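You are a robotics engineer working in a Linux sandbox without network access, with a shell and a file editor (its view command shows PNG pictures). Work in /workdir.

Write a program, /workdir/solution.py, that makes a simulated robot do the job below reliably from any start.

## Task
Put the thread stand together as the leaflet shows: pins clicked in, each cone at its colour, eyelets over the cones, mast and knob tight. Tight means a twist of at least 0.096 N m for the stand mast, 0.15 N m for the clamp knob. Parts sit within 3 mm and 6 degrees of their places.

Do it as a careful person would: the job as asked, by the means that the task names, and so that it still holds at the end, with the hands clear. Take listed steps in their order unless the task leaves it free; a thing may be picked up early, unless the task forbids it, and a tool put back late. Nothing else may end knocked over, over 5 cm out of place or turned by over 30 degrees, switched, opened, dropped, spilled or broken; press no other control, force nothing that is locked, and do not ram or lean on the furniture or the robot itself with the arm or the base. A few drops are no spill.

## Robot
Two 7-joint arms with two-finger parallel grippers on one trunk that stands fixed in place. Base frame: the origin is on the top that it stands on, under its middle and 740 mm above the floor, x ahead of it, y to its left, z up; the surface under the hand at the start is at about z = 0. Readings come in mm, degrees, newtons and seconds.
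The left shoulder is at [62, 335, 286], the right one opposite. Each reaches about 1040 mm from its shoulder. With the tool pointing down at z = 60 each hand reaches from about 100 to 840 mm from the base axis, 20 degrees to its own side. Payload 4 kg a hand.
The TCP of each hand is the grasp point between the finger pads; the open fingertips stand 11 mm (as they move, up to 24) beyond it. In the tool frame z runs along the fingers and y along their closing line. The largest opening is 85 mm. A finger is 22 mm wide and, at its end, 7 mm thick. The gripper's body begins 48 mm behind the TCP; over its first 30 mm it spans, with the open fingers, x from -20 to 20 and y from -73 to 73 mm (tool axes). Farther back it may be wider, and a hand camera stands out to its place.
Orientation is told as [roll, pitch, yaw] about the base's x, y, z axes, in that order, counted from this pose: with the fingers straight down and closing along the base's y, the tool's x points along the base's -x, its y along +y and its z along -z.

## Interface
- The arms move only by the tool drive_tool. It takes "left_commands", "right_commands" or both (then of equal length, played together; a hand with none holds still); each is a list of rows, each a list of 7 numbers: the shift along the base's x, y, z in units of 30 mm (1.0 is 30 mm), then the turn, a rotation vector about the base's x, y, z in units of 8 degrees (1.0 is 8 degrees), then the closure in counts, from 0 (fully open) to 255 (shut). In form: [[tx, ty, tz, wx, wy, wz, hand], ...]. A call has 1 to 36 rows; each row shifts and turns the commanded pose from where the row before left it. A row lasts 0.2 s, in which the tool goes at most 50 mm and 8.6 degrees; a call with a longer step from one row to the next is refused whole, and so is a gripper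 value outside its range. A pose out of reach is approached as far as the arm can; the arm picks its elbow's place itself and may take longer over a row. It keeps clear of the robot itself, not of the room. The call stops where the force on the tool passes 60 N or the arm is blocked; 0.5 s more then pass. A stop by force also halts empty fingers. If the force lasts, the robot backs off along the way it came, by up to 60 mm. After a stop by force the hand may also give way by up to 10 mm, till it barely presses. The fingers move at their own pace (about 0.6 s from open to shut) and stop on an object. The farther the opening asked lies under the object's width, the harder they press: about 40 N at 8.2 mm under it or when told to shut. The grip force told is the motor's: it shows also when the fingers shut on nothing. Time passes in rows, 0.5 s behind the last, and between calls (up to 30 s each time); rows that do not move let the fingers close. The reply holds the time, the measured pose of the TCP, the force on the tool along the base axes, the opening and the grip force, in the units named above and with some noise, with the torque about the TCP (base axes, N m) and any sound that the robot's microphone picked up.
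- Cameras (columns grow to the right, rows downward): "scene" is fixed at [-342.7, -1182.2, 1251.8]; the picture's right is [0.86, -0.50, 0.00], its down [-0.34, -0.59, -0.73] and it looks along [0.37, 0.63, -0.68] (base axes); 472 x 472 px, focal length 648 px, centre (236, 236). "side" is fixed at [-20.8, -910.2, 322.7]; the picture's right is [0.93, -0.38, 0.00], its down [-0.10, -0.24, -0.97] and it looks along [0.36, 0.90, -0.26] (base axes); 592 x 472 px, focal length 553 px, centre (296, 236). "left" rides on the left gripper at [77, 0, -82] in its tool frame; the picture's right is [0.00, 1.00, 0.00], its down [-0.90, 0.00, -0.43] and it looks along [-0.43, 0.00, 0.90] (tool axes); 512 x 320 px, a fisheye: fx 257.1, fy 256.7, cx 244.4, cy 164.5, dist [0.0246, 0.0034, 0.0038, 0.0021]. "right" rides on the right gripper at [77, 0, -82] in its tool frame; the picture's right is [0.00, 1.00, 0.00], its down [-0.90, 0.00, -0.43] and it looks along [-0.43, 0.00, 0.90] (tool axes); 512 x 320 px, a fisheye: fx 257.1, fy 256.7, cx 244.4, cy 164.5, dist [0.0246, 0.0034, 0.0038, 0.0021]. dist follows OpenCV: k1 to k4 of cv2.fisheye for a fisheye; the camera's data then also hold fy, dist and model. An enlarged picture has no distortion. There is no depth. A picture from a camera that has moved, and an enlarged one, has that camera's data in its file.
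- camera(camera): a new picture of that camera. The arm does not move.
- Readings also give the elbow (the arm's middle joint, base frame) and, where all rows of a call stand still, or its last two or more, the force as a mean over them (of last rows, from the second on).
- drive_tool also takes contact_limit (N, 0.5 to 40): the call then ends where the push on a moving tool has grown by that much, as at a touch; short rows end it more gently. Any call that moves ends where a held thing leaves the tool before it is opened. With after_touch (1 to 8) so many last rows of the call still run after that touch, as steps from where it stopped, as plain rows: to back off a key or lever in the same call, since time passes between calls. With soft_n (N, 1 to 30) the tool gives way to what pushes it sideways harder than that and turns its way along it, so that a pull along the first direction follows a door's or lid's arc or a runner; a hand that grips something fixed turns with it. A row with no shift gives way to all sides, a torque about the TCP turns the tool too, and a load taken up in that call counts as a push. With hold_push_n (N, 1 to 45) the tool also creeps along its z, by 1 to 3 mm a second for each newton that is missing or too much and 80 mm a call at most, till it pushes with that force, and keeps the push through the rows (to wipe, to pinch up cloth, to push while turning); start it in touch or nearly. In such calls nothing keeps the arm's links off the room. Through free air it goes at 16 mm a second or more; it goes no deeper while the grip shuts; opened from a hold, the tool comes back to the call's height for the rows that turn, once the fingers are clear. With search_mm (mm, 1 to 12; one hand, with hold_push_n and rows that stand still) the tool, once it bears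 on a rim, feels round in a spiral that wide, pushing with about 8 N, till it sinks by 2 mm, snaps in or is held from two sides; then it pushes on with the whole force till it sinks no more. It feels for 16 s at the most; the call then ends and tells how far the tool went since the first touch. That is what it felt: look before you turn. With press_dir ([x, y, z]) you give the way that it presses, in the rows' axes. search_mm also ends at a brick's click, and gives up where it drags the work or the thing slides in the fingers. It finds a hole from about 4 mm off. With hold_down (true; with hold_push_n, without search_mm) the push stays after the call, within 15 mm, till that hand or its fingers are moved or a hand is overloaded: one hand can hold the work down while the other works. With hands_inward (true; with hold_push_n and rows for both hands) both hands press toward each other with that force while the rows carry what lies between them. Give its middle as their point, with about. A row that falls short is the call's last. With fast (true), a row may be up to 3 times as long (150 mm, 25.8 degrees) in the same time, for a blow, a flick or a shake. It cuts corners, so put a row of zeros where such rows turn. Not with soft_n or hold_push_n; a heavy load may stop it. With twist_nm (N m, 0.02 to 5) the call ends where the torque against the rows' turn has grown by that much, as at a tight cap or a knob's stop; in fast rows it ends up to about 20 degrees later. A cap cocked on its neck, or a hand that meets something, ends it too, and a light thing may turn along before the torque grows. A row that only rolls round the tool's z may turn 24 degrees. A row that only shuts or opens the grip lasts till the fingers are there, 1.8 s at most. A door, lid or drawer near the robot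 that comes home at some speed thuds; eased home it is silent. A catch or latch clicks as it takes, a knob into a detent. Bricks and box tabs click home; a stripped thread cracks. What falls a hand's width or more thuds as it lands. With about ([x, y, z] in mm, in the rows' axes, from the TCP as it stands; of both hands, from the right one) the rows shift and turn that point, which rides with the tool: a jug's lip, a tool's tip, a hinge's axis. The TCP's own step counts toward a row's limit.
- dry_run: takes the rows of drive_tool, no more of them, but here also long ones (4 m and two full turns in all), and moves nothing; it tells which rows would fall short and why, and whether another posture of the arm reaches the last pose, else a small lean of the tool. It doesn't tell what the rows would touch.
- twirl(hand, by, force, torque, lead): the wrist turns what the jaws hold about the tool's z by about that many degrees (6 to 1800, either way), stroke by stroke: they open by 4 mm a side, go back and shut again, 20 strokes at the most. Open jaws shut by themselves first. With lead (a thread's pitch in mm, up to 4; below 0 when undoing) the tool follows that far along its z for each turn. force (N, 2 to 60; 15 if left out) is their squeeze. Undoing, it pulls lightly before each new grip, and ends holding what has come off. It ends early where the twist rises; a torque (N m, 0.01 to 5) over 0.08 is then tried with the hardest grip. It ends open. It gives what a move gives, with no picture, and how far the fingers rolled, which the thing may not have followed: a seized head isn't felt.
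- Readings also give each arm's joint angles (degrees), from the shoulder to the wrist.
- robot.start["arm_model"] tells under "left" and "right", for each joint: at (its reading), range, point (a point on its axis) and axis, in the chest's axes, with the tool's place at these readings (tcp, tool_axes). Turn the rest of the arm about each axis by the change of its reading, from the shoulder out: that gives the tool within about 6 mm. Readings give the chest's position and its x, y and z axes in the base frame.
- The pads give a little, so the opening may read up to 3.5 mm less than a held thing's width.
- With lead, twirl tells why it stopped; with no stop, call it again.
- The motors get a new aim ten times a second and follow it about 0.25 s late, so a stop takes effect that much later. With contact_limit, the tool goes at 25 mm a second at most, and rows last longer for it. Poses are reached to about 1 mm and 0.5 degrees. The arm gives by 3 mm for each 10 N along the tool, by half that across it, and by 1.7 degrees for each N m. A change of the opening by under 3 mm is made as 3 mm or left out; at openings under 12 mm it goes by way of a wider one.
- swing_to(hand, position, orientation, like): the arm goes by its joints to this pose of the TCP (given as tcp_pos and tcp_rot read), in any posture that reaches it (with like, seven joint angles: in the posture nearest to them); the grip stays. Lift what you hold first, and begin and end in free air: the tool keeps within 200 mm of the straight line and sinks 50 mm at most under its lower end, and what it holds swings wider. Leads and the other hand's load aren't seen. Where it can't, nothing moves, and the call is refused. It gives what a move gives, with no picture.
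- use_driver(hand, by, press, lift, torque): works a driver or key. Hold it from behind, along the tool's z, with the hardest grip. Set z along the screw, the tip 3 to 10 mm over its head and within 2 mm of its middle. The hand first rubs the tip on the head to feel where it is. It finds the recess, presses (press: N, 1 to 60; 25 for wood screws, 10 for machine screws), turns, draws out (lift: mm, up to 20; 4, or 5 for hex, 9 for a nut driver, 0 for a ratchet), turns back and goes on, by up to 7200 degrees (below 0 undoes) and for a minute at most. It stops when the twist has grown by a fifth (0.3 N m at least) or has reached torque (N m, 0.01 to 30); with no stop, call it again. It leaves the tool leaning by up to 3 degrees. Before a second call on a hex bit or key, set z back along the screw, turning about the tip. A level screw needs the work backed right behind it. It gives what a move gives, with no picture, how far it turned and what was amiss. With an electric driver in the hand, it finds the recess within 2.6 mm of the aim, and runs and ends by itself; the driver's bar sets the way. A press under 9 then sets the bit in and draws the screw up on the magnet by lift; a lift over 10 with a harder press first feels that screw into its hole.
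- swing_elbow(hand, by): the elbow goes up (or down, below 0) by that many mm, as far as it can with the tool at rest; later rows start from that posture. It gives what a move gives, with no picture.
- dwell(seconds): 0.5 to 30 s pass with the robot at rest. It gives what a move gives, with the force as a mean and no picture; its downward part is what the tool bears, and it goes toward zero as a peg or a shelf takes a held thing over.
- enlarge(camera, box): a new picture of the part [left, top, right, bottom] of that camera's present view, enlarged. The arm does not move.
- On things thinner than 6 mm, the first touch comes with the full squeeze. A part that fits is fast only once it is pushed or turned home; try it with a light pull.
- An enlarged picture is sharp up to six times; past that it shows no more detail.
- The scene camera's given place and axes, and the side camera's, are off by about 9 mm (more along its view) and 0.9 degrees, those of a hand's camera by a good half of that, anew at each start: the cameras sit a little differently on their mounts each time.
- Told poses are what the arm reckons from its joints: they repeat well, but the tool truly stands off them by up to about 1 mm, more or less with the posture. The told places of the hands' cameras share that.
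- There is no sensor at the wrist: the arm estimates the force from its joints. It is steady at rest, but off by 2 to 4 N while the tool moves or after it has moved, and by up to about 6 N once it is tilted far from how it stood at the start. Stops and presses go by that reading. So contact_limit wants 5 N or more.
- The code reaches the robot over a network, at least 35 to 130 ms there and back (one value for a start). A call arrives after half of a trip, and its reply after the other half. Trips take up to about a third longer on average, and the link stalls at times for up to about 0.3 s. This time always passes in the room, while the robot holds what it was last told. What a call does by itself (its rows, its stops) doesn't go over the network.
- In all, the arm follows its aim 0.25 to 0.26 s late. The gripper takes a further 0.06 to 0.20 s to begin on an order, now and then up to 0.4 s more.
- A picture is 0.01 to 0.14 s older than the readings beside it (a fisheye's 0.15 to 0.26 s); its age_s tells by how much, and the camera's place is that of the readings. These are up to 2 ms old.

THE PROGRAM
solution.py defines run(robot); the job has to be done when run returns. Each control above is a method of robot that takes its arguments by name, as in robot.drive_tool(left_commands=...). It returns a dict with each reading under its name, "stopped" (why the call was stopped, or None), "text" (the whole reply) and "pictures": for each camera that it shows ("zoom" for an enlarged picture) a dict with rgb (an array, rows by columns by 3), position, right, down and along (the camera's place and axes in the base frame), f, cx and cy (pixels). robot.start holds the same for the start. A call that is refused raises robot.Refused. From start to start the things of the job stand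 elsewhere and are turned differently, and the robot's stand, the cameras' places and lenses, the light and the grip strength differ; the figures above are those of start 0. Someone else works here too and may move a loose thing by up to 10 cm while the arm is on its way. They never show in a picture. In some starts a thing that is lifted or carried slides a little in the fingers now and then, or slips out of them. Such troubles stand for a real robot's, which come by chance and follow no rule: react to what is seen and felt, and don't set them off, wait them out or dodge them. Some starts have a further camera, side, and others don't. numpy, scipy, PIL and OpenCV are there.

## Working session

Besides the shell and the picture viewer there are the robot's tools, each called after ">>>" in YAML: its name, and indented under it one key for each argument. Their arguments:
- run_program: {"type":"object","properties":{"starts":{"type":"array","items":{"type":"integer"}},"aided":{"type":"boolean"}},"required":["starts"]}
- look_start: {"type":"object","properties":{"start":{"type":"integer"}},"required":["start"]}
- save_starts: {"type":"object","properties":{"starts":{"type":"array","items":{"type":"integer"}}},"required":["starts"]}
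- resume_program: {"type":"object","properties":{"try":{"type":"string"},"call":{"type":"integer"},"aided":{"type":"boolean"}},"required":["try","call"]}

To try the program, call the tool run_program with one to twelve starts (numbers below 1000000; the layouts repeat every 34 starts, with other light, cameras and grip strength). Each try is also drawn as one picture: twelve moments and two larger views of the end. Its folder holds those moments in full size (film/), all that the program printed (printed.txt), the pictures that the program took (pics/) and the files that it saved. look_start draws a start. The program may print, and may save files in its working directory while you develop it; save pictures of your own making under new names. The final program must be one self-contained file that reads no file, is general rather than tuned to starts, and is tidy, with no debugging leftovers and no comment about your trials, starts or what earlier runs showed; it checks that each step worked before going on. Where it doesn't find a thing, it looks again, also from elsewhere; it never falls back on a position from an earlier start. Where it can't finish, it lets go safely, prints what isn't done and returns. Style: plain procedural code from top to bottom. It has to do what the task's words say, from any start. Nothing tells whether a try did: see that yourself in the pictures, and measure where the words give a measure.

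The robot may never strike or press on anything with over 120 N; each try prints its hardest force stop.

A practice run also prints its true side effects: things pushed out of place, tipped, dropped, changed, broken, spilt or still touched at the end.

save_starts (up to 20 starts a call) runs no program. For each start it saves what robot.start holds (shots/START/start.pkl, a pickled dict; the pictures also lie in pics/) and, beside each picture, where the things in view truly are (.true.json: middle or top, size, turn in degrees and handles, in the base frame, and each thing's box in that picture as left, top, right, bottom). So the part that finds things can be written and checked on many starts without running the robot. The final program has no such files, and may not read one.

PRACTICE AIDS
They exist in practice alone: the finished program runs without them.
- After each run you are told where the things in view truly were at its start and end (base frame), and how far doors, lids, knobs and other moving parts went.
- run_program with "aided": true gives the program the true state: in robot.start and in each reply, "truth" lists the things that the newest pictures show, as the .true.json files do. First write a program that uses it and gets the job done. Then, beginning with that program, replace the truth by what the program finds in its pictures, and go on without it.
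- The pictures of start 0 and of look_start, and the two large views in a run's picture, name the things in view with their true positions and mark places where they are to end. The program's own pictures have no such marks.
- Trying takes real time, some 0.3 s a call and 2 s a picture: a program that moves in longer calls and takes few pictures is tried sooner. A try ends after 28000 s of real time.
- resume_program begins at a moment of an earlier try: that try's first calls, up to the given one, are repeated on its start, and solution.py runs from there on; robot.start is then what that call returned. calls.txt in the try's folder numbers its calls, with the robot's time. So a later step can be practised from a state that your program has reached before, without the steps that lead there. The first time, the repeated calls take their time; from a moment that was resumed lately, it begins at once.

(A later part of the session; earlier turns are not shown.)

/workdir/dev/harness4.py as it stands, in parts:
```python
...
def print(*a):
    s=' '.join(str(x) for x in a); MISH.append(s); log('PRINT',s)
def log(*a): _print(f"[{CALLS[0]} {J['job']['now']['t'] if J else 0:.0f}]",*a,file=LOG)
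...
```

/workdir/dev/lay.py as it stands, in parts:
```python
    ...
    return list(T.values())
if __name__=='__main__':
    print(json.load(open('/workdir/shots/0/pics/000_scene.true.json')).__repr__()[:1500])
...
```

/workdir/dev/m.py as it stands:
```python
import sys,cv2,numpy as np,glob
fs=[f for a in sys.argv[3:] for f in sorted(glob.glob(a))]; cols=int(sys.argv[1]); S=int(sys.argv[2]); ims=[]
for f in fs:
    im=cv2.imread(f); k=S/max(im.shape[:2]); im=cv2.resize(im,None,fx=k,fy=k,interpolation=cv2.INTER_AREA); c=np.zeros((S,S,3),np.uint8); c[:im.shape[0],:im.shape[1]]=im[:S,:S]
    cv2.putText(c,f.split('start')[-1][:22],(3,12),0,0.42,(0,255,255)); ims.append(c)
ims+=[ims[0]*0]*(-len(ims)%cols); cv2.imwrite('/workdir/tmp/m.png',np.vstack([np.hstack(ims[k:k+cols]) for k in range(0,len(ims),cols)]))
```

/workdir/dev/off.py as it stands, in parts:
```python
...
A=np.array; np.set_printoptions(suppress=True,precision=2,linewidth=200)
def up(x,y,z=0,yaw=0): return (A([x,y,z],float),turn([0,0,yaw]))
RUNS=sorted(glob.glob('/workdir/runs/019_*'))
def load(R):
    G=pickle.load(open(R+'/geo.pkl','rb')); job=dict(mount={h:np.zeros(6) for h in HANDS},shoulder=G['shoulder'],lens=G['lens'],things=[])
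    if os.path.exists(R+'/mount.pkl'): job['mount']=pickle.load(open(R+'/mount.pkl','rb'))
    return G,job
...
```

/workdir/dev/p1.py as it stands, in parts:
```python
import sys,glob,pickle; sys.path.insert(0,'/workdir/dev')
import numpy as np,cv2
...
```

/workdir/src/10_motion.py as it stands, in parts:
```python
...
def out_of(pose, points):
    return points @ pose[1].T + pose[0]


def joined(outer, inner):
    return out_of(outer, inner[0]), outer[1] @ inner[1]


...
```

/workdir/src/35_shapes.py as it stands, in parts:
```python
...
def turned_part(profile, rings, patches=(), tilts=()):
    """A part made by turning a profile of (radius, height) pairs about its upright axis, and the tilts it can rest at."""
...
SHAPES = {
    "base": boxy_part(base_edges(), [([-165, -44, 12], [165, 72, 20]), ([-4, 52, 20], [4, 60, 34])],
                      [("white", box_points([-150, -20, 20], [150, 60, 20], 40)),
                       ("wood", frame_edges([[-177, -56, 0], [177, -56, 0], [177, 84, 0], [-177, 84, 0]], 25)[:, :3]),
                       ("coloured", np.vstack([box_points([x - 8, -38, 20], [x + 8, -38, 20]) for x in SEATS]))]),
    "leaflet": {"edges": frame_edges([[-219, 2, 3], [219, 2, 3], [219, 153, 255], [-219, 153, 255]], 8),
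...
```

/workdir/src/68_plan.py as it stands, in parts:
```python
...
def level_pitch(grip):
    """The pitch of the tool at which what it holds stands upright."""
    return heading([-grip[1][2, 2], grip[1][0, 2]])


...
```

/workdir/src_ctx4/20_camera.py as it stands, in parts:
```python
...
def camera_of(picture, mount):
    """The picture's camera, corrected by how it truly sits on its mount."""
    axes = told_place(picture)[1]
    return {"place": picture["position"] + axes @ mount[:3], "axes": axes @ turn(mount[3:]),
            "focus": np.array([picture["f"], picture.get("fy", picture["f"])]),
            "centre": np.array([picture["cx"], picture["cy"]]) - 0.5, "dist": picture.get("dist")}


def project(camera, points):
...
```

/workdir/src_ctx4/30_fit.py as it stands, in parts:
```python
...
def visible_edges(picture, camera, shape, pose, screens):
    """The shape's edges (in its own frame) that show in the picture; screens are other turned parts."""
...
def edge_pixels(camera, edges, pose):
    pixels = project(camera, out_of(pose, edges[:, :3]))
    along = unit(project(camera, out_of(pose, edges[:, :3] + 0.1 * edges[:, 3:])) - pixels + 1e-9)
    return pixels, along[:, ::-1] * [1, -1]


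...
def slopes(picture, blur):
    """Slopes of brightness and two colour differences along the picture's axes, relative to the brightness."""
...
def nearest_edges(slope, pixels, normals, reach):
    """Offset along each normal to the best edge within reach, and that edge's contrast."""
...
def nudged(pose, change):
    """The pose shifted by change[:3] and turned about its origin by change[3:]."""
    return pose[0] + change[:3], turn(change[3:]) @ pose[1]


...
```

>>> run_program:
  starts: [10,23,30,8]
  aided: true

```text
start 10: the program ran to its end; ended at 281 s after 173 calls; force stops 0; side effects: ts pad3 is still touched; picture: runs/028_start10/film.png
truly, at the start (base frame, mm): stand base middle [331.0, -148.0, 17.0], turned -84.0 degrees; felt pad middle [149.0, -441.0, 5.0], turned -158.0 degrees; cone insert middle [169.0, 23.0, 22.0], turned -70.0 degrees; thread cone middle [553.0, 324.0, 54.0], turned 42.0 degrees; felt pad middle [183.0, -338.0, 5.0], turned -57.0 degrees; cone insert middle [279.0, 151.0, 22.0], turned 101.0 degrees; thread cone middle [468.0, 105.0, 54.0], turned 0.0 degrees; felt pad middle [602.0, -423.0, 5.0], turned 27.0 degrees; cone insert middle [171.0, -119.0, 22.0], turned -50.0 degrees; thread cone middle [326.0, 345.0, 54.0], turned 132.0 degrees; felt pad middle [304.0, -462.0, 5.0], turned -151.0 degrees; cone insert middle [250.0, 290.0, 22.0], turned -89.0 degrees; thread cone middle [432.0, 203.0, 54.0], turned -110.0 degrees; guide bar middle [467.0, -74.0, 5.0], turned -92.0 degrees; spool pin middle [495.0, -310.0, 56.0], turned 0.0 degrees; spool pin middle [495.0, -355.0, 56.0], turned 0.0 degrees
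truly, at the end (base frame, mm): stand base middle [331.0, -148.0, 17.0], turned -84.0 degrees; felt pad middle [149.0, -441.0, 5.0], turned -158.0 degrees; cone insert middle [169.0, 23.0, 22.0], turned -70.0 degrees; thread cone middle [553.0, 324.0, 54.0], turned 42.0 degrees; felt pad middle [183.0, -338.0, 5.0], turned -57.0 degrees; cone insert middle [279.0, 151.0, 22.0], turned 101.0 degrees; thread cone middle [468.0, 105.0, 54.0], turned 0.0 degrees; felt pad middle [602.0, -423.0, 5.0], turned 27.0 degrees; cone insert middle [171.0, -119.0, 22.0], turned -50.0 degrees; thread cone middle [326.0, 345.0, 54.0], turned 132.0 degrees; felt pad middle [311.0, -111.0, 109.0], turned -87.0 degrees; cone insert middle [250.0, 290.0, 22.0], turned -89.0 degrees; thread cone middle [432.0, 203.0, 54.0], turned -110.0 degrees; guide bar middle [467.0, -74.0, 5.0], turned -92.0 degrees; spool pin middle [495.0, -310.0, 56.0], turned 0.0 degrees; spool pin middle [314.0, -110.0, 55.0], turned 127.0 degrees
the right hand did not get there: stopped in row 3 (right hand): the held thing left the tool; the commanded pose is now the measured one real 231

start 23: the program ran to its end; ended at 365 s after 226 calls; force stops 0; side effects: ts pad1 is still touched; picture: runs/028_start23/film.png
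truly, at the start (base frame, mm): stand base middle [345.0, -7.0, 17.0], turned -91.0 degrees; felt pad middle [188.0, 5.0, 5.0], turned -91.0 degrees; cone insert middle [283.0, 214.0, 22.0], turned -142.0 degrees; thread cone middle [407.0, 536.0, 54.0], turned -4.0 degrees; felt pad middle [411.0, -449.0, 5.0], turned -81.0 degrees; cone insert middle [528.0, 337.0, 22.0], turned 51.0 degrees; thread cone middle [430.0, 256.0, 54.0], turned -50.0 degrees; felt pad middle [267.0, -431.0, 5.0], turned 111.0 degrees; cone insert middle [228.0, 368.0, 22.0], turned 89.0 degrees; thread cone middle [260.0, 293.0, 54.0], turned -19.0 degrees; felt pad middle [568.0, -351.0, 5.0], turned 58.0 degrees; cone insert middle [189.0, 131.0, 22.0], turned 150.0 degrees; thread cone middle [336.0, 392.0, 54.0], turned -7.0 degrees; guide bar middle [474.0, 66.0, 5.0], turned -91.0 degrees; spool pin middle [495.0, -160.0, 56.0], turned 0.0 degrees; spool pin middle [495.0, -205.0, 56.0], turned 0.0 degrees
truly, at the end (base frame, mm): stand base middle [345.0, -7.0, 17.0], turned -91.0 degrees; felt pad middle [188.0, 5.0, 5.0], turned -91.0 degrees; cone insert middle [283.0, 214.0, 22.0], turned -142.0 degrees; thread cone middle [407.0, 536.0, 54.0], turned -4.0 degrees; felt pad middle [329.0, 29.0, 108.0], turned -21.0 degrees; cone insert middle [528.0, 337.0, 22.0], turned 51.0 degrees; thread cone middle [430.0, 256.0, 54.0], turned -50.0 degrees; felt pad middle [267.0, -431.0, 5.0], turned 111.0 degrees; cone insert middle [228.0, 368.0, 22.0], turned 89.0 degrees; thread cone middle [260.0, 293.0, 54.0], turned -19.0 degrees; felt pad middle [568.0, -351.0, 5.0], turned 58.0 degrees; cone insert middle [189.0, 131.0, 22.0], turned 150.0 degrees; thread cone middle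 [336.0, 392.0, 54.0], turned -7.0 degrees; guide bar middle [474.0, 66.0, 5.0], turned -91.0 degrees; spool pin middle [331.0, 33.0, 55.0], turned -31.0 degrees; spool pin middle [495.0, -205.0, 56.0], turned 0.0 degrees
the right hand did not get there: stopped in row 3 (right hand): the held thing left the tool; the commanded pose is now the measured one real 305

start 30: the program ran to its end; ended at 954 s after 560 calls; force stops 0; side effects: none; picture: runs/028_start30/film.png
truly, at the start (base frame, mm): stand base middle [347.0, -127.0, 17.0], turned -91.0 degrees; felt pad middle [220.0, -240.0, 5.0], turned -124.0 degrees; cone insert middle [532.0, 122.0, 22.0], turned 65.0 degrees; thread cone middle [346.0, 351.0, 54.0], turned -70.0 degrees; felt pad middle [323.0, -464.0, 5.0], turned -17.0 degrees; cone insert middle [142.0, 233.0, 22.0], turned 160.0 degrees; thread cone middle [416.0, 110.0, 54.0], turned -79.0 degrees; felt pad middle [373.0, -374.0, 5.0], turned -81.0 degrees; cone insert middle [438.0, 322.0, 22.0], turned -88.0 degrees; thread cone middle [241.0, 180.0, 54.0], turned 28.0 degrees; felt pad middle [300.0, -621.0, 5.0], turned -109.0 degrees; cone insert middle [243.0, -13.0, 22.0], turned 4.0 degrees; thread cone middle [380.0, 192.0, 54.0], turned -104.0 degrees; guide bar middle [464.0, -100.0, 5.0], turned -90.0 degrees; spool pin middle [495.0, -310.0, 56.0], turned 0.0 degrees; spool pin middle [495.0, -355.0, 56.0], turned 0.0 degrees
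truly, at the end (base frame, mm): stand base middle [347.0, -127.0, 17.0], turned -91.0 degrees; felt pad middle [540.0, 331.0, 5.0], turned 127.0 degrees; cone insert middle [532.0, 122.0, 22.0], turned 65.0 degrees; thread cone middle [346.0, 351.0, 54.0], turned -70.0 degrees; felt pad middle [323.0, -464.0, 5.0], turned -17.0 degrees; cone insert middle [142.0, 233.0, 22.0], turned 160.0 degrees; thread cone middle [416.0, 110.0, 54.0], turned -79.0 degrees; felt pad middle [373.0, -374.0, 5.0], turned -81.0 degrees; cone insert middle [438.0, 322.0, 22.0], turned -88.0 degrees; thread cone middle [241.0, 180.0, 54.0], turned 28.0 degrees; felt pad middle [300.0, -621.0, 5.0], turned -109.0 degrees; cone insert middle [243.0, -13.0, 22.0], turned 4.0 degrees; thread cone middle [380.0, 192.0, 54.0], turned -104.0 degrees; guide bar middle [464.0, -100.0, 5.0], turned -90.0 degrees; spool pin middle [495.0, -310.0, 56.0], turned 0.0 degrees; spool pin middle [334.0, -88.0, 55.0], turned 134.0 degrees
 real 856

start 8: the program ran to its end; ended at 266 s after 178 calls; force stops 0; side effects: ts pad1 is still touched; picture: runs/028_start8/film.png
truly, at the start (base frame, mm): stand base middle [335.0, -20.0, 17.0], turned -90.0 degrees; felt pad middle [549.0, -305.0, 5.0], turned 81.0 degrees; cone insert middle [341.0, 472.0, 22.0], turned -48.0 degrees; thread cone middle [452.0, 392.0, 54.0], turned 85.0 degrees; felt pad middle [187.0, -46.0, 5.0], turned -68.0 degrees; cone insert middle [235.0, 379.0, 22.0], turned 176.0 degrees; thread cone middle [470.0, 212.0, 54.0], turned 50.0 degrees; felt pad middle [427.0, -355.0, 5.0], turned 138.0 degrees; cone insert middle [172.0, 292.0, 22.0], turned -95.0 degrees; thread cone middle [333.0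, 357.0, 54.0], turned 10.0 degrees; felt pad middle [255.0, -246.0, 5.0], turned -129.0 degrees; cone insert middle [229.0, 208.0, 22.0], turned 134.0 degrees; thread cone middle [569.0, 279.0, 54.0], turned -34.0 degrees; guide bar middle [459.0, -1.0, 5.0], turned -88.0 degrees; spool pin middle [495.0, -210.0, 56.0], turned 0.0 degrees; spool pin middle [495.0, -255.0, 56.0], turned 0.0 degrees
truly, at the end (base frame, mm): stand base middle [335.0, -20.0, 17.0], turned -90.0 degrees; felt pad middle [549.0, -305.0, 5.0], turned 81.0 degrees; cone insert middle [341.0, 472.0, 22.0], turned -48.0 degrees; thread cone middle [452.0, 392.0, 54.0], turned 85.0 degrees; felt pad middle [319.0, 17.0, 109.0], turned -66.0 degrees; cone insert middle [235.0, 379.0, 22.0], turned 176.0 degrees; thread cone middle [470.0, 212.0, 54.0], turned 50.0 degrees; felt pad middle [427.0, -355.0, 5.0], turned 138.0 degrees; cone insert middle [172.0, 292.0, 22.0], turned -95.0 degrees; thread cone middle [333.0, 357.0, 54.0], turned 10.0 degrees; felt pad middle [255.0, -246.0, 5.0], turned -129.0 degrees; cone insert middle [229.0, 208.0, 22.0], turned 134.0 degrees; thread cone middle [569.0, 279.0, 54.0], turned -34.0 degrees; guide bar middle [459.0, -1.0, 5.0], turned -88.0 degrees; spool pin middle [321.0, 20.0, 55.0], turned -30.0 degrees; spool pin middle [495.0, -255.0, 56.0], turned 0.0 degrees
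the right hand did not get there: stopped in row 3 (right hand): the held thing left the tool; the commanded pose is now the measured one real 228
```

```bash
cd /workdir; for s in 10 23 30 8; do echo "--- $s"; grep -E " G " runs/028_start$s/log.txt | sed -E 's/^\[[0-9 ]+\] +G +//; s/ +/ /g' | head -24 | tr '\n' '|'; echo; grep -E "TRIAL|BACK|LOST|PUT|PRINT" runs/028_start$s/log.txt | sed -E 's/ +/ /g; s/\[ /[/g; s/^\[([0-9]+) [0-9]+\]/\1/' | cut -c1-170; done
```

```text
--- 10
ask 55.0 55.6 1.1 |dwell 55.6 1.2 |dwell 55.6 1.4 |ask 74.0 74.4 0.1 |ask 60.0 60.4 0.1 |ask 56.5 56.8 0.6 |dwell 56.8 0.7 |ask 53.0 54.8 3.3 e held thing left the tool; th|dwell 55.2 4.0 |ask 49.5 51.2 4.4 |dwell 51.2 4.4 |ask 0.0 42.0 22.9 |ask 55.0 55.6 1.3 |dwell 55.6 0.3 |dwell 55.6 1.3 |dwell 55.6 1.2 |dwell 55.6 0.9 |dwell 55.6 1.1 |ask 74.0 74.4 0.1 |ask 59.0 59.6 0.0 |ask 54.5 54.8 1.4 |dwell 55.2 0.9 |over 54.8 1.0 |
173 PRINT the right hand did not get there: stopped in row 3 (right hand): the held thing left the tool; the commanded pose is now the measured one
--- 23
ask 55.0 55.2 1.4 |dwell 55.2 1.3 |dwell 55.2 0.9 |ask 74.0 74.0 0.1 |ask 60.0 60.0 0.0 |ask 56.5 56.4 1.1 |dwell 56.4 1.0 |ask 53.0 53.2 2.5 |dwell 53.2 3.0 |ask 49.5 50.4 4.8 |dwell 50.4 4.7 |ask 0.0 40.4 42.0 |ask 55.0 55.2 1.2 |dwell 55.2 1.4 |dwell 55.2 1.4 |dwell 55.2 1.5 |dwell 55.2 1.4 |dwell 55.2 1.2 |ask 74.0 73.6 0.1 |ask 59.0 58.9 0.1 |ask 54.5 55.5 3.4 e held thing left the tool; th|dwell 55.5 1.6 |over 55.2 0.9 |ask 59.0 59.2 0.1 |
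177 TRIAL 54.5 (0, 0) at [0.6 0.4 7. ] slid [0.8 0. -0.4] tilt 10.8 op 55.2 1.1 F [0.4, -1.4, 0.8] 
179 BACK [0.8 0. -0.5] tilt 10.6 1.3
180 PUT DOWN right
226 PRINT the right hand did not get there: stopped in row 3 (right hand): the held thing left the tool; the commanded pose is now the measured one
--- 30
ask 55.0 53.6 1.6 |dwell 54.0 1.7 |dwell 54.0 1.6 |ask 74.0 73.6 0.0 |ask 60.0 59.6 0.0 |ask 56.5 56.8 0.1 |dwell 56.8 0.3 |ask 53.0 51.6 3.8 |dwell 51.6 3.3 |ask 49.5 50.0 4.7 |dwell 50.0 4.7 |ask 0.0 39.6 40.2 |ask 55.0 55.6 0.7 |dwell 55.6 1.3 |dwell 55.6 1.0 |dwell 55.6 0.6 |dwell 56.0 0.6 |dwell 55.6 0.8 |ask 74.0 73.6 0.1 |ask 59.0 58.8 0.2 |ask 54.5 53.6 1.1 |dwell 54.0 2.1 |over 53.6 1.6 |ask 59.0 59.2 0.1 |
178 TRIAL 54.5 (0, 0) at [1.4 -0.3 4.1] slid [2.1 -0. -5.1] tilt 31.0 op 54.0 2.7 F [-0.2, -1.5, 3.4] 
180 BACK [2. -0. -6.2] tilt 46.5 1.3
181 PUT DOWN left
233 TRIAL 54.5 (0, 0.5) at [1.3 0.6 1.6] slid [1.5 0.1 -1.9] tilt 13.9 op 54.8 2.1 F [0.9, -1.6, 0.7] stopped in row 4 (left hand): the held thing left the tool; 
235 BACK [1.3 -0. -1.6] tilt 23.6 0.8
236 PUT DOWN left
288 TRIAL 54.5 (0, -0.5) at [-0.1 -0.7 1.9] slid [1.8 0. -2.2] tilt 25.0 op 54.8 2.5 F [-0.2, -1.6, 1.7] stopped in row 4 (left hand): the held thing left the tool; 
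290 BACK [-0. 0. -0.4] tilt 27.1 1.3
291 PUT DOWN left
342 TRIAL 54.5 (1, 0) at [1.7 0.2 7.4] slid [0.3 -0.1 -1. ] tilt 3.5 op 54.8 1.1 F [-0.4, -1.9, -1.7] 
344 BACK [0.4 -0. -0.4] tilt 1.5 1.0
351 TRIAL 54.5 (-1, 0) at [-1.1 0.4 3.1] slid [1.1 -0.4 -0.7] tilt 36.8 op 54.8 1.9 F [0.4, -0.8, 0.3] stopped in row 6 (left hand): the held thing left the tool; 
353 BACK [0.7 -0.2 -0.1] tilt 37.3 1.5
354 PUT DOWN left
400 TRIAL 54.5 (0, 1) at [1.3 0.8 6.4] slid [0. 0. 0.] tilt 0.6 op 54.8 1.6 F [0.6, -1.8, 2.2] stopped in row 11 (left hand): the held thing left the tool;
402 BACK [0. 0. 0.] tilt 0.6 1.1
405 TRIAL 54.5 (0, -1) at [-0.5 -0.7 7.1] slid [0. 0. 0.] tilt 0.5 op 54.8 1.6 F [-1.4, -0.5, 0.9] 
407 BACK [0. 0. 0.] tilt 0.5 1.0
414 TRIAL 54.5 (0, 0) at [-0. 0.1 6.7] slid [0. 0. 0.] tilt 0.5 op 54.8 0.9 F [-0.4, -1.8, -1.2] 
416 BACK [0. 0. 0.] tilt 0.5 1.0
417 PUT DOWN left
469 TRIAL 56.0 (0, 0) at [0.6 -0.1 5. ] slid [1.7 -0. -2.5] tilt 34.4 op 54.8 2.1 F [-0.5, -1.9, 1.3] stopped in row 7 (left hand): the held thing left the tool; 
471 BACK [1.1 -0. -1.8] tilt 36.0 1.3
472 PUT DOWN left
515 TRIAL 56.0 (0, 0.5) at [0. 1. 6.1] slid [0. 0. 0.] tilt 0.3 op 55.2 2.2 F [0.5, -1.3, 1.4] stopped in row 10 (left hand): the held thing left the tool;
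517 BACK [0. 0. 0.] tilt 0.3 1.6
523 TRIAL 56.0 (0, -0.5) at [0.7 -0.5 6.9] slid [0. 0. 0.] tilt 0.3 op 55.2 2.1 F [-0.9, -2.7, 0.2] 
525 BACK [0. 0. 0.] tilt 0.3 0.8
528 TRIAL 56.0 (1, 0) at [1.6 0. 7.1] slid [0. 0. 0.] tilt 0.3 op 55.2 1.4 F [0.0, -1.0, 0.8] 
530 BACK [0. 0. 0.] tilt 0.3 1.2
533 TRIAL 56.0 (-1, 0) at [-0.5 0.1 7.4] slid [0. 0. 0.] tilt 0.3 op 54.8 1.5 F [-1.9, -1.2, -2.2] 
535 BACK [0. 0. 0.] tilt 0.3 1.8
538 TRIAL 56.0 (0, 1) at [0.7 1. 7.2] slid [0. 0. 0.] tilt 0.3 op 54.8 1.6 F [-1.8, 0.7, -0.2] 
540 BACK [0. 0. 0.] tilt 0.3 1.4
543 TRIAL 56.0 (0, -1) at [0.4 -0.7 7.5] slid [0. 0. 0.] tilt 0.3 op 54.8 1.5 F [-0.5, -2.2, -2.0] 
545 BACK [0. 0. 0.] tilt 0.3 0.8
548 TRIAL 56.0 (0, 0) at [0.4 -0.1 7.6] slid [0. 0. 0.] tilt 0.3 op 54.8 0.6 F [1.2, -1.7, 0.2] 
550 BACK [0. 0. 0.] tilt 0.3 1.4
551 PUT DOWN left
--- 8
ask 55.0 54.0 2.2 |dwell 54.0 2.3 |dwell 54.0 2.6 |ask 74.0 74.0 0.1 |ask 60.0 60.0 0.0 |ask 56.5 57.2 1.5 |dwell 57.2 1.6 |ask 53.0 52.4 3.6 |dwell 52.4 3.6 |ask 49.5 50.0 5.6 |dwell 50.0 5.6 |ask 0.0 40.4 38.8 |ask 55.0 56.0 0.9 |dwell 56.0 1.1 |dwell 56.0 1.5 |dwell 56.0 1.2 |dwell 56.0 1.7 |dwell 56.0 0.8 |ask 74.0 73.6 0.1 |ask 59.0 58.9 0.0 |ask 54.5 53.6 2.5 |dwell 53.6 2.4 |over 53.6 2.2 |
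178 PRINT the right hand did not get there: stopped in row 3 (right hand): the held thing left the tool; the commanded pose is now the measured one
```

```bash
cd /workdir
cat > dev/p2.py <<'EOF'
import sys; sys.path.insert(0,'/workdir/dev')
from off import *
import re
def fit_sq(job,pic,grip,s,free):
    tool=pic['tool']; shape=SHAPES['pad']; cam=camera_of(pic,job['mount'][pic['hand']]); sl=slopes(pic,1.0); v=A([0,0,0,0,0,s])
    def pose(v):
        g=nudged(grip,np.r_[v[:3],v[4],v[3],0]); return joined(tool,(g[0],np.diag([1,v[5],1])@g[1]))
    for w in (2.5,1.5,1,.7,.5,.5):
        e=visible_edges(pic,cam,shape,pose(v),()); px,n=edge_pixels(cam,e,pose(v)); sc=cam['focus'][0]/125; win=max(2.5,w*sc); off,stg=nearest_edges(sl,px,n,win)
        R=[]
        for k in free:
            dv=np.zeros(6); dv[k]=0.001 if k==5 else .1; R.append(((project(cam,out_of(pose(v+dv),e[:,:3]))-px)*n).sum(1)/dv[k])
        R=A(R).T; W=np.tanh(stg/.1)**2/(1+(off/(.4*win))**2); v[free]+=np.linalg.solve(R.T*W@R+1e-3*np.eye(len(free)),R.T*W@off)
    return v,np.sqrt((W*off**2).sum()/W.sum())/sc,e,off/sc,W
if __name__=='__main__':
  for R in sorted(f for a in sys.argv[1:] for f in glob.glob('/workdir/runs/'+a)):
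    L=open(R+'/log.txt').read().split('\n')
    for i,l in enumerate(L):
        if 'held pad' in l and 'picked' in L[i+1]:
            c=int(l[1:].split()[0]); d=pickle.load(open(f'{R}/held{c:03d}.pkl','rb')); job=dict(mount=d['mount']); p=d['pic']
            g=d['grip']; v,r,*_=fit_sq(job,p,g,(p['opening']-.5)/57.8,[0,1,2,5]); v2,r2,*_=fit_sq(job,p,g,(p['opening']-.5)/57.8,[0,1,2,3,5])
            print(R[-12:],c,p['hand'][0],'pitch',round(level_pitch(g)),'op',p['opening'],'d',v[:3],f'w-op {v[5]*57.8-p["opening"]:.1f} rms {r:.2f} | tilt free',v2[:4],f'{r2:.2f}',l.split('tilt')[-1])
EOF
python3 dev/p2.py '026_start1?' '026_start30' '026_start8' '028_*' | sed -E 's/ +/ /g; s/\[ /[/g'
```

```text
/026_start10 210 l pitch 0 op 53.2 d [0.34 1.19 1.1 ] w-op 1.1 rms 0.09 | tilt free [-0.14 1.16 1.74 -0.83] 0.06 0
/026_start10 346 r pitch 0 op 53.2 d [-0.1 -0.51 1.13] w-op 1.0 rms 0.10 | tilt free [-0.71 -0.55 1.87 -0.97] 0.08 0
/026_start10 411 r pitch -25 op 53.6 d [-0.87 -0.55 2.77] w-op 1.2 rms 0.07 | tilt free [-1.76 -0.6 3.99 -0.82] 0.04 0
/026_start10 475 r pitch -15 op 53.6 d [-0.81 -0.59 1.83] w-op 1.1 rms 0.09 | tilt free [-1.74 -0.63 2.97 -1.07] 0.05 0
/026_start13 218 r pitch 0 op 53.1 d [-0.03 0.33 1.19] w-op 0.5 rms 0.07 | tilt free [-0.7 0.36 1.99 -0.89] 0.05 0
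/026_start13 273 r pitch 0 op 52.8 d [-0.33 0.36 1.21] w-op 0.7 rms 0.08 | tilt free [-1.03 0.39 2.04 -0.95] 0.06 0
/026_start13 307 l pitch 0 op 53.1 d [-2.28 -0.44 2.3 ] w-op 1.0 rms 0.12 | tilt free [-2.89 -0.38 2.96 -0.83] 0.11 0
/026_start13 343 r pitch 0 op 52.5 d [-1.82 0.41 0.88] w-op 1.0 rms 0.09 | tilt free [-2.59 0.45 1.8 -0.97] 0.07 0
/026_start15 262 r pitch 0 op 52.8 d [-0.81 0.09 1.25] w-op 1.3 rms 0.07 | tilt free [-1.16 0.08 1.7 -0.59] 0.06 0
/026_start15 288 r pitch 0 op 52.8 d [-0.78 0.19 0.65] w-op 1.1 rms 0.08 | tilt free [-1.07 0.18 1. -0.5 ] 0.08 0
/026_start15 336 l pitch 0 op 52.5 d [-1.41 -0.37 1.07] w-op 1.7 rms 0.08 | tilt free [-1.89 -0.37 1.59 -0.69] 0.06 0
/026_start15 374 l pitch -30 op 52.8 d [0.29 -0.35 -2.43] w-op -0.3 rms 0.10 | tilt free [3.41 -0.33 -5.96 0.9 ] 0.08 0
/026_start16 196 r pitch 0 op 53.6 d [0.26 -0.19 1.41] w-op 0.3 rms 0.09 | tilt free [-0.28 -0.18 2.05 -0.83] 0.06 0
/026_start16 229 r pitch 0 op 53.6 d [-0.93 -0.18 1.06] w-op 0.3 rms 0.08 | tilt free [-1.48 -0.16 1.7 -0.82] 0.06 0
/026_start16 267 l pitch 0 op 53.6 d [0.8 -0.18 0.92] w-op 0.3 rms 0.07 | tilt free [0.35 -0.14 1.56 -0.81] 0.06 0
/026_start16 303 r pitch 10 op 53.6 d [-0.13 -0.16 1.07] w-op 0.1 rms 0.06 | tilt free [-0.31 -0.16 1.27 -0.39] 0.06 0
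/026_start30 201 r pitch 0 op 52.4 d [-0.88 -1.01 1.62] w-op 1.2 rms 0.08 | tilt free [-1.46 -1.02 2.39 -0.96] 0.05 0
/026_start30 233 r pitch 0 op 52.8 d [-0.02 -0.98 1.42] w-op 1.0 rms 0.10 | tilt free [-0.65 -0.99 2.26 -1.1 ] 0.07 0
/026_start30 261 r pitch 0 op 51.6 d [-0.27 -0.97 1.57] w-op 1.2 rms 0.08 | tilt free [-0.88 -0.99 2.36 -1.07] 0.06 0
/026_start30 294 l pitch 0 op 52.0 d [-4.13 0.14 6.89] w-op 4.3 rms 0.15 | tilt free [-7.9 0.23 12.06 -6.05] 0.12 0
s/026_start8 210 r pitch 0 op 52.8 d [-0.04 -0.19 1.36] w-op 0.5 rms 0.08 | tilt free [-0.55 -0.2 2. -0.78] 0.06 0
s/026_start8 263 l pitch 0 op 52.8 d [-5.04 -0.49 7.77] w-op 5.3 rms 0.16 | tilt free [-9.05 -0.68 13.15 -5.9 ] 0.16 0
s/026_start8 364 r pitch 0 op 52.8 d [-0.16 -0.15 1.03] w-op 0.7 rms 0.10 | tilt free [-0.82 -0.15 1.85 -1.03] 0.08 0
s/026_start8 392 r pitch 0 op 51.6 d [-0.55 -0.17 2.19] w-op 0.3 rms 0.06 | tilt free [-0.81 -0.18 2.52 -0.42] 0.06 0
/028_start10 165 r pitch 0 op 54.8 d [0.45 -0.42 2.39] w-op 1.4 rms 0.09 | tilt free [-0.08 -0.45 3.05 -0.87] 0.07 1
/028_start23 165 r pitch 0 op 55.2 d [0.46 -0.05 1.62] w-op 0.6 rms 0.08 | tilt free [-0.22 -0.03 2.43 -0.95] 0.06 0
/028_start23 218 r pitch 0 op 54.8 d [0.27 -0.08 0.52] w-op 1.1 rms 0.08 | tilt free [-0.29 -0.07 1.18 -0.82] 0.06 0
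/028_start30 164 l pitch 0 op 54.0 d [0.16 0.29 0.53] w-op 3.1 rms 0.08 | tilt free [4.19 0.26 -3.32 8.21] 0.14 0
/028_start30 219 l pitch 0 op 54.8 d [1.56 0.21 1.31] w-op 0.5 rms 0.08 | tilt free [1.13 0.22 1.83 -0.71] 0.06 0
/028_start30 274 l pitch 0 op 54.8 d [-1.19 0.26 3.63] w-op 0.9 rms 0.13 | tilt free [-8.12 0.4 11.84 -5.87] 0.14 0
/028_start30 329 l pitch 0 op 54.8 d [1.65 0.21 1.05] w-op 0.8 rms 0.08 | tilt free [1.29 0.22 1.49 -0.6 ] 0.07 0
/028_start30 389 l pitch 0 op 54.8 d [-4.36 0.33 6.72] w-op 4.3 rms 0.18 | tilt free [-7.86 0.38 11.42 -5.95] 0.13 0
/028_start30 455 l pitch 0 op 54.4 d [1.8 0.25 0.9 ] w-op 0.7 rms 0.11 | tilt free [-5.65 0.35 8.98 -5.13] 0.11 0
/028_start30 505 l pitch 0 op 54.8 d [-4.07 0.37 6.38] w-op 3.8 rms 0.17 | tilt free [-7.9 0.41 11.58 -6.3 ] 0.14 0
s/028_start8 170 r pitch 0 op 53.6 d [-0.06 -0.59 2.77] w-op 0.8 rms 0.08 | tilt free [-0.57 -0.6 3.43 -0.8 ] 0.06 0
```

```bash
cd /workdir && cat > dev/p3.py <<'EOF'
import sys; sys.path.insert(0,'/workdir/dev')
exec(open('/workdir/dev/p2.py').read().split("if __name__")[0])
D=[]
for R in sorted(glob.glob('/workdir/runs/026_*')+glob.glob('/workdir/runs/028_*')):
    L=open(R+'/log.txt').read().split('\n')
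    for i,l in enumerate(L):
        if 'held pad' in l and 'picked' in L[i+1]:
            d=pickle.load(open(f"{R}/held{int(l[1:].split()[0]):03d}.pkl",'rb'))
            if abs(level_pitch(d['grip']))<3: D.append(d)
print(len(D))
for prof,rings in (([(28.9,0),(28.9,8),(27.9,9)],[(4.5,9)]),([(28,0),(29,1),(29,8),(28,9)],[(4.5,9)]),([(28,0),(29,1),(29,8),(28,9)],[(4.5,9),(29,8)]),([(29,0),(29,8),(28,9)],[(4.5,9),(29,8)]),([(28.4,0),(28.9,.5),(28.9,8),(27.9,9)],[(4.5,9)])):
    SHAPES['pad']=turned_part(prof,rings); o=[];o2=[]
    for d in D:
        p=d['pic']; job=dict(mount=d['mount']); v,r,*_=fit_sq(job,p,d['grip'],(p['opening']+.3)/57.8,[0,1,2,3,5]); v1,r1,*_=fit_sq(job,p,d['grip'],(p['opening']+.3)/57.8,[0,1,2,5])
        if abs(v[3])<3: o.append([*v[:4],v[5]*2*prof[1][0]-p['opening'],r]); o2.append([*v1[:3],v1[5]*2*prof[1][0]-p['opening'],r1])
    o=A(o);o2=A(o2); print(prof,rings,len(o),'\n  med',np.median(o,0),'mad',1.48*np.median(abs(o-np.median(o,0)),0),'\n  tilt0',np.median(o2,0),'mad',1.48*np.median(abs(o2-np.median(o2,0)),0))
EOF
python3 dev/p3.py; python3 dev/m.py 4 380 runs/028_start30/o164_held.jpg runs/028_start30/o178_held.jpg runs/028_start30/o400_held.jpg runs/028_start30/o407_held.jpg runs/028_start30/o505_held.jpg runs/028_start30/o515_held.jpg runs/028_start30/o533_held.jpg runs/028_start30/o535_held.jpg
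```

```text
43
[(28.9, 0), (28.9, 8), (27.9, 9)] [(4.5, 9)] 37 
  med [-0.88 -0.03  1.83 -0.83  1.13  0.06] mad [0.89 0.52 0.4  0.18 0.43 0.01] 
  tilt0 [-0.4  -0.    1.19  0.79  0.08] mad [0.99 0.53 0.33 0.44 0.01]
[(28, 0), (29, 1), (29, 8), (28, 9)] [(4.5, 9)] 34 
  med [ 0.04 -0.08  0.64 -0.1   0.34  0.06] mad [0.92 0.53 0.45 0.15 0.4  0.01] 
  tilt0 [ 0.   -0.08  0.63  0.26  0.06] mad [0.99 0.52 0.33 0.45 0.01]
[(28, 0), (29, 1), (29, 8), (28, 9)] [(4.5, 9), (29, 8)] 35 
  med [ 0.01 -0.05  0.66 -0.16  0.41  0.06] mad [0.95 0.52 0.44 0.15 0.41 0.01] 
  tilt0 [-0.   -0.05  0.59  0.28  0.06] mad [0.93 0.51 0.37 0.46 0.01]
[(29, 0), (29, 8), (28, 9)] [(4.5, 9), (29, 8)] 40 
  med [-1.09  0.08  2.19 -1.09  1.39  0.08] mad [1.03 0.42 0.47 0.26 0.45 0.01] 
  tilt0 [-0.18  0.07  1.    0.63  0.1 ] mad [1.03 0.38 0.34 0.42 0.01]
[(28.4, 0), (28.9, 0.5), (28.9, 8), (27.9, 9)] [(4.5, 9)] 34 
  med [-0.36 -0.07  1.12 -0.48  0.69  0.06] mad [0.93 0.54 0.34 0.14 0.43 0.01] 
  tilt0 [-0.14 -0.07  0.74  0.4   0.07] mad [1.01 0.54 0.34 0.49 0.01]
```

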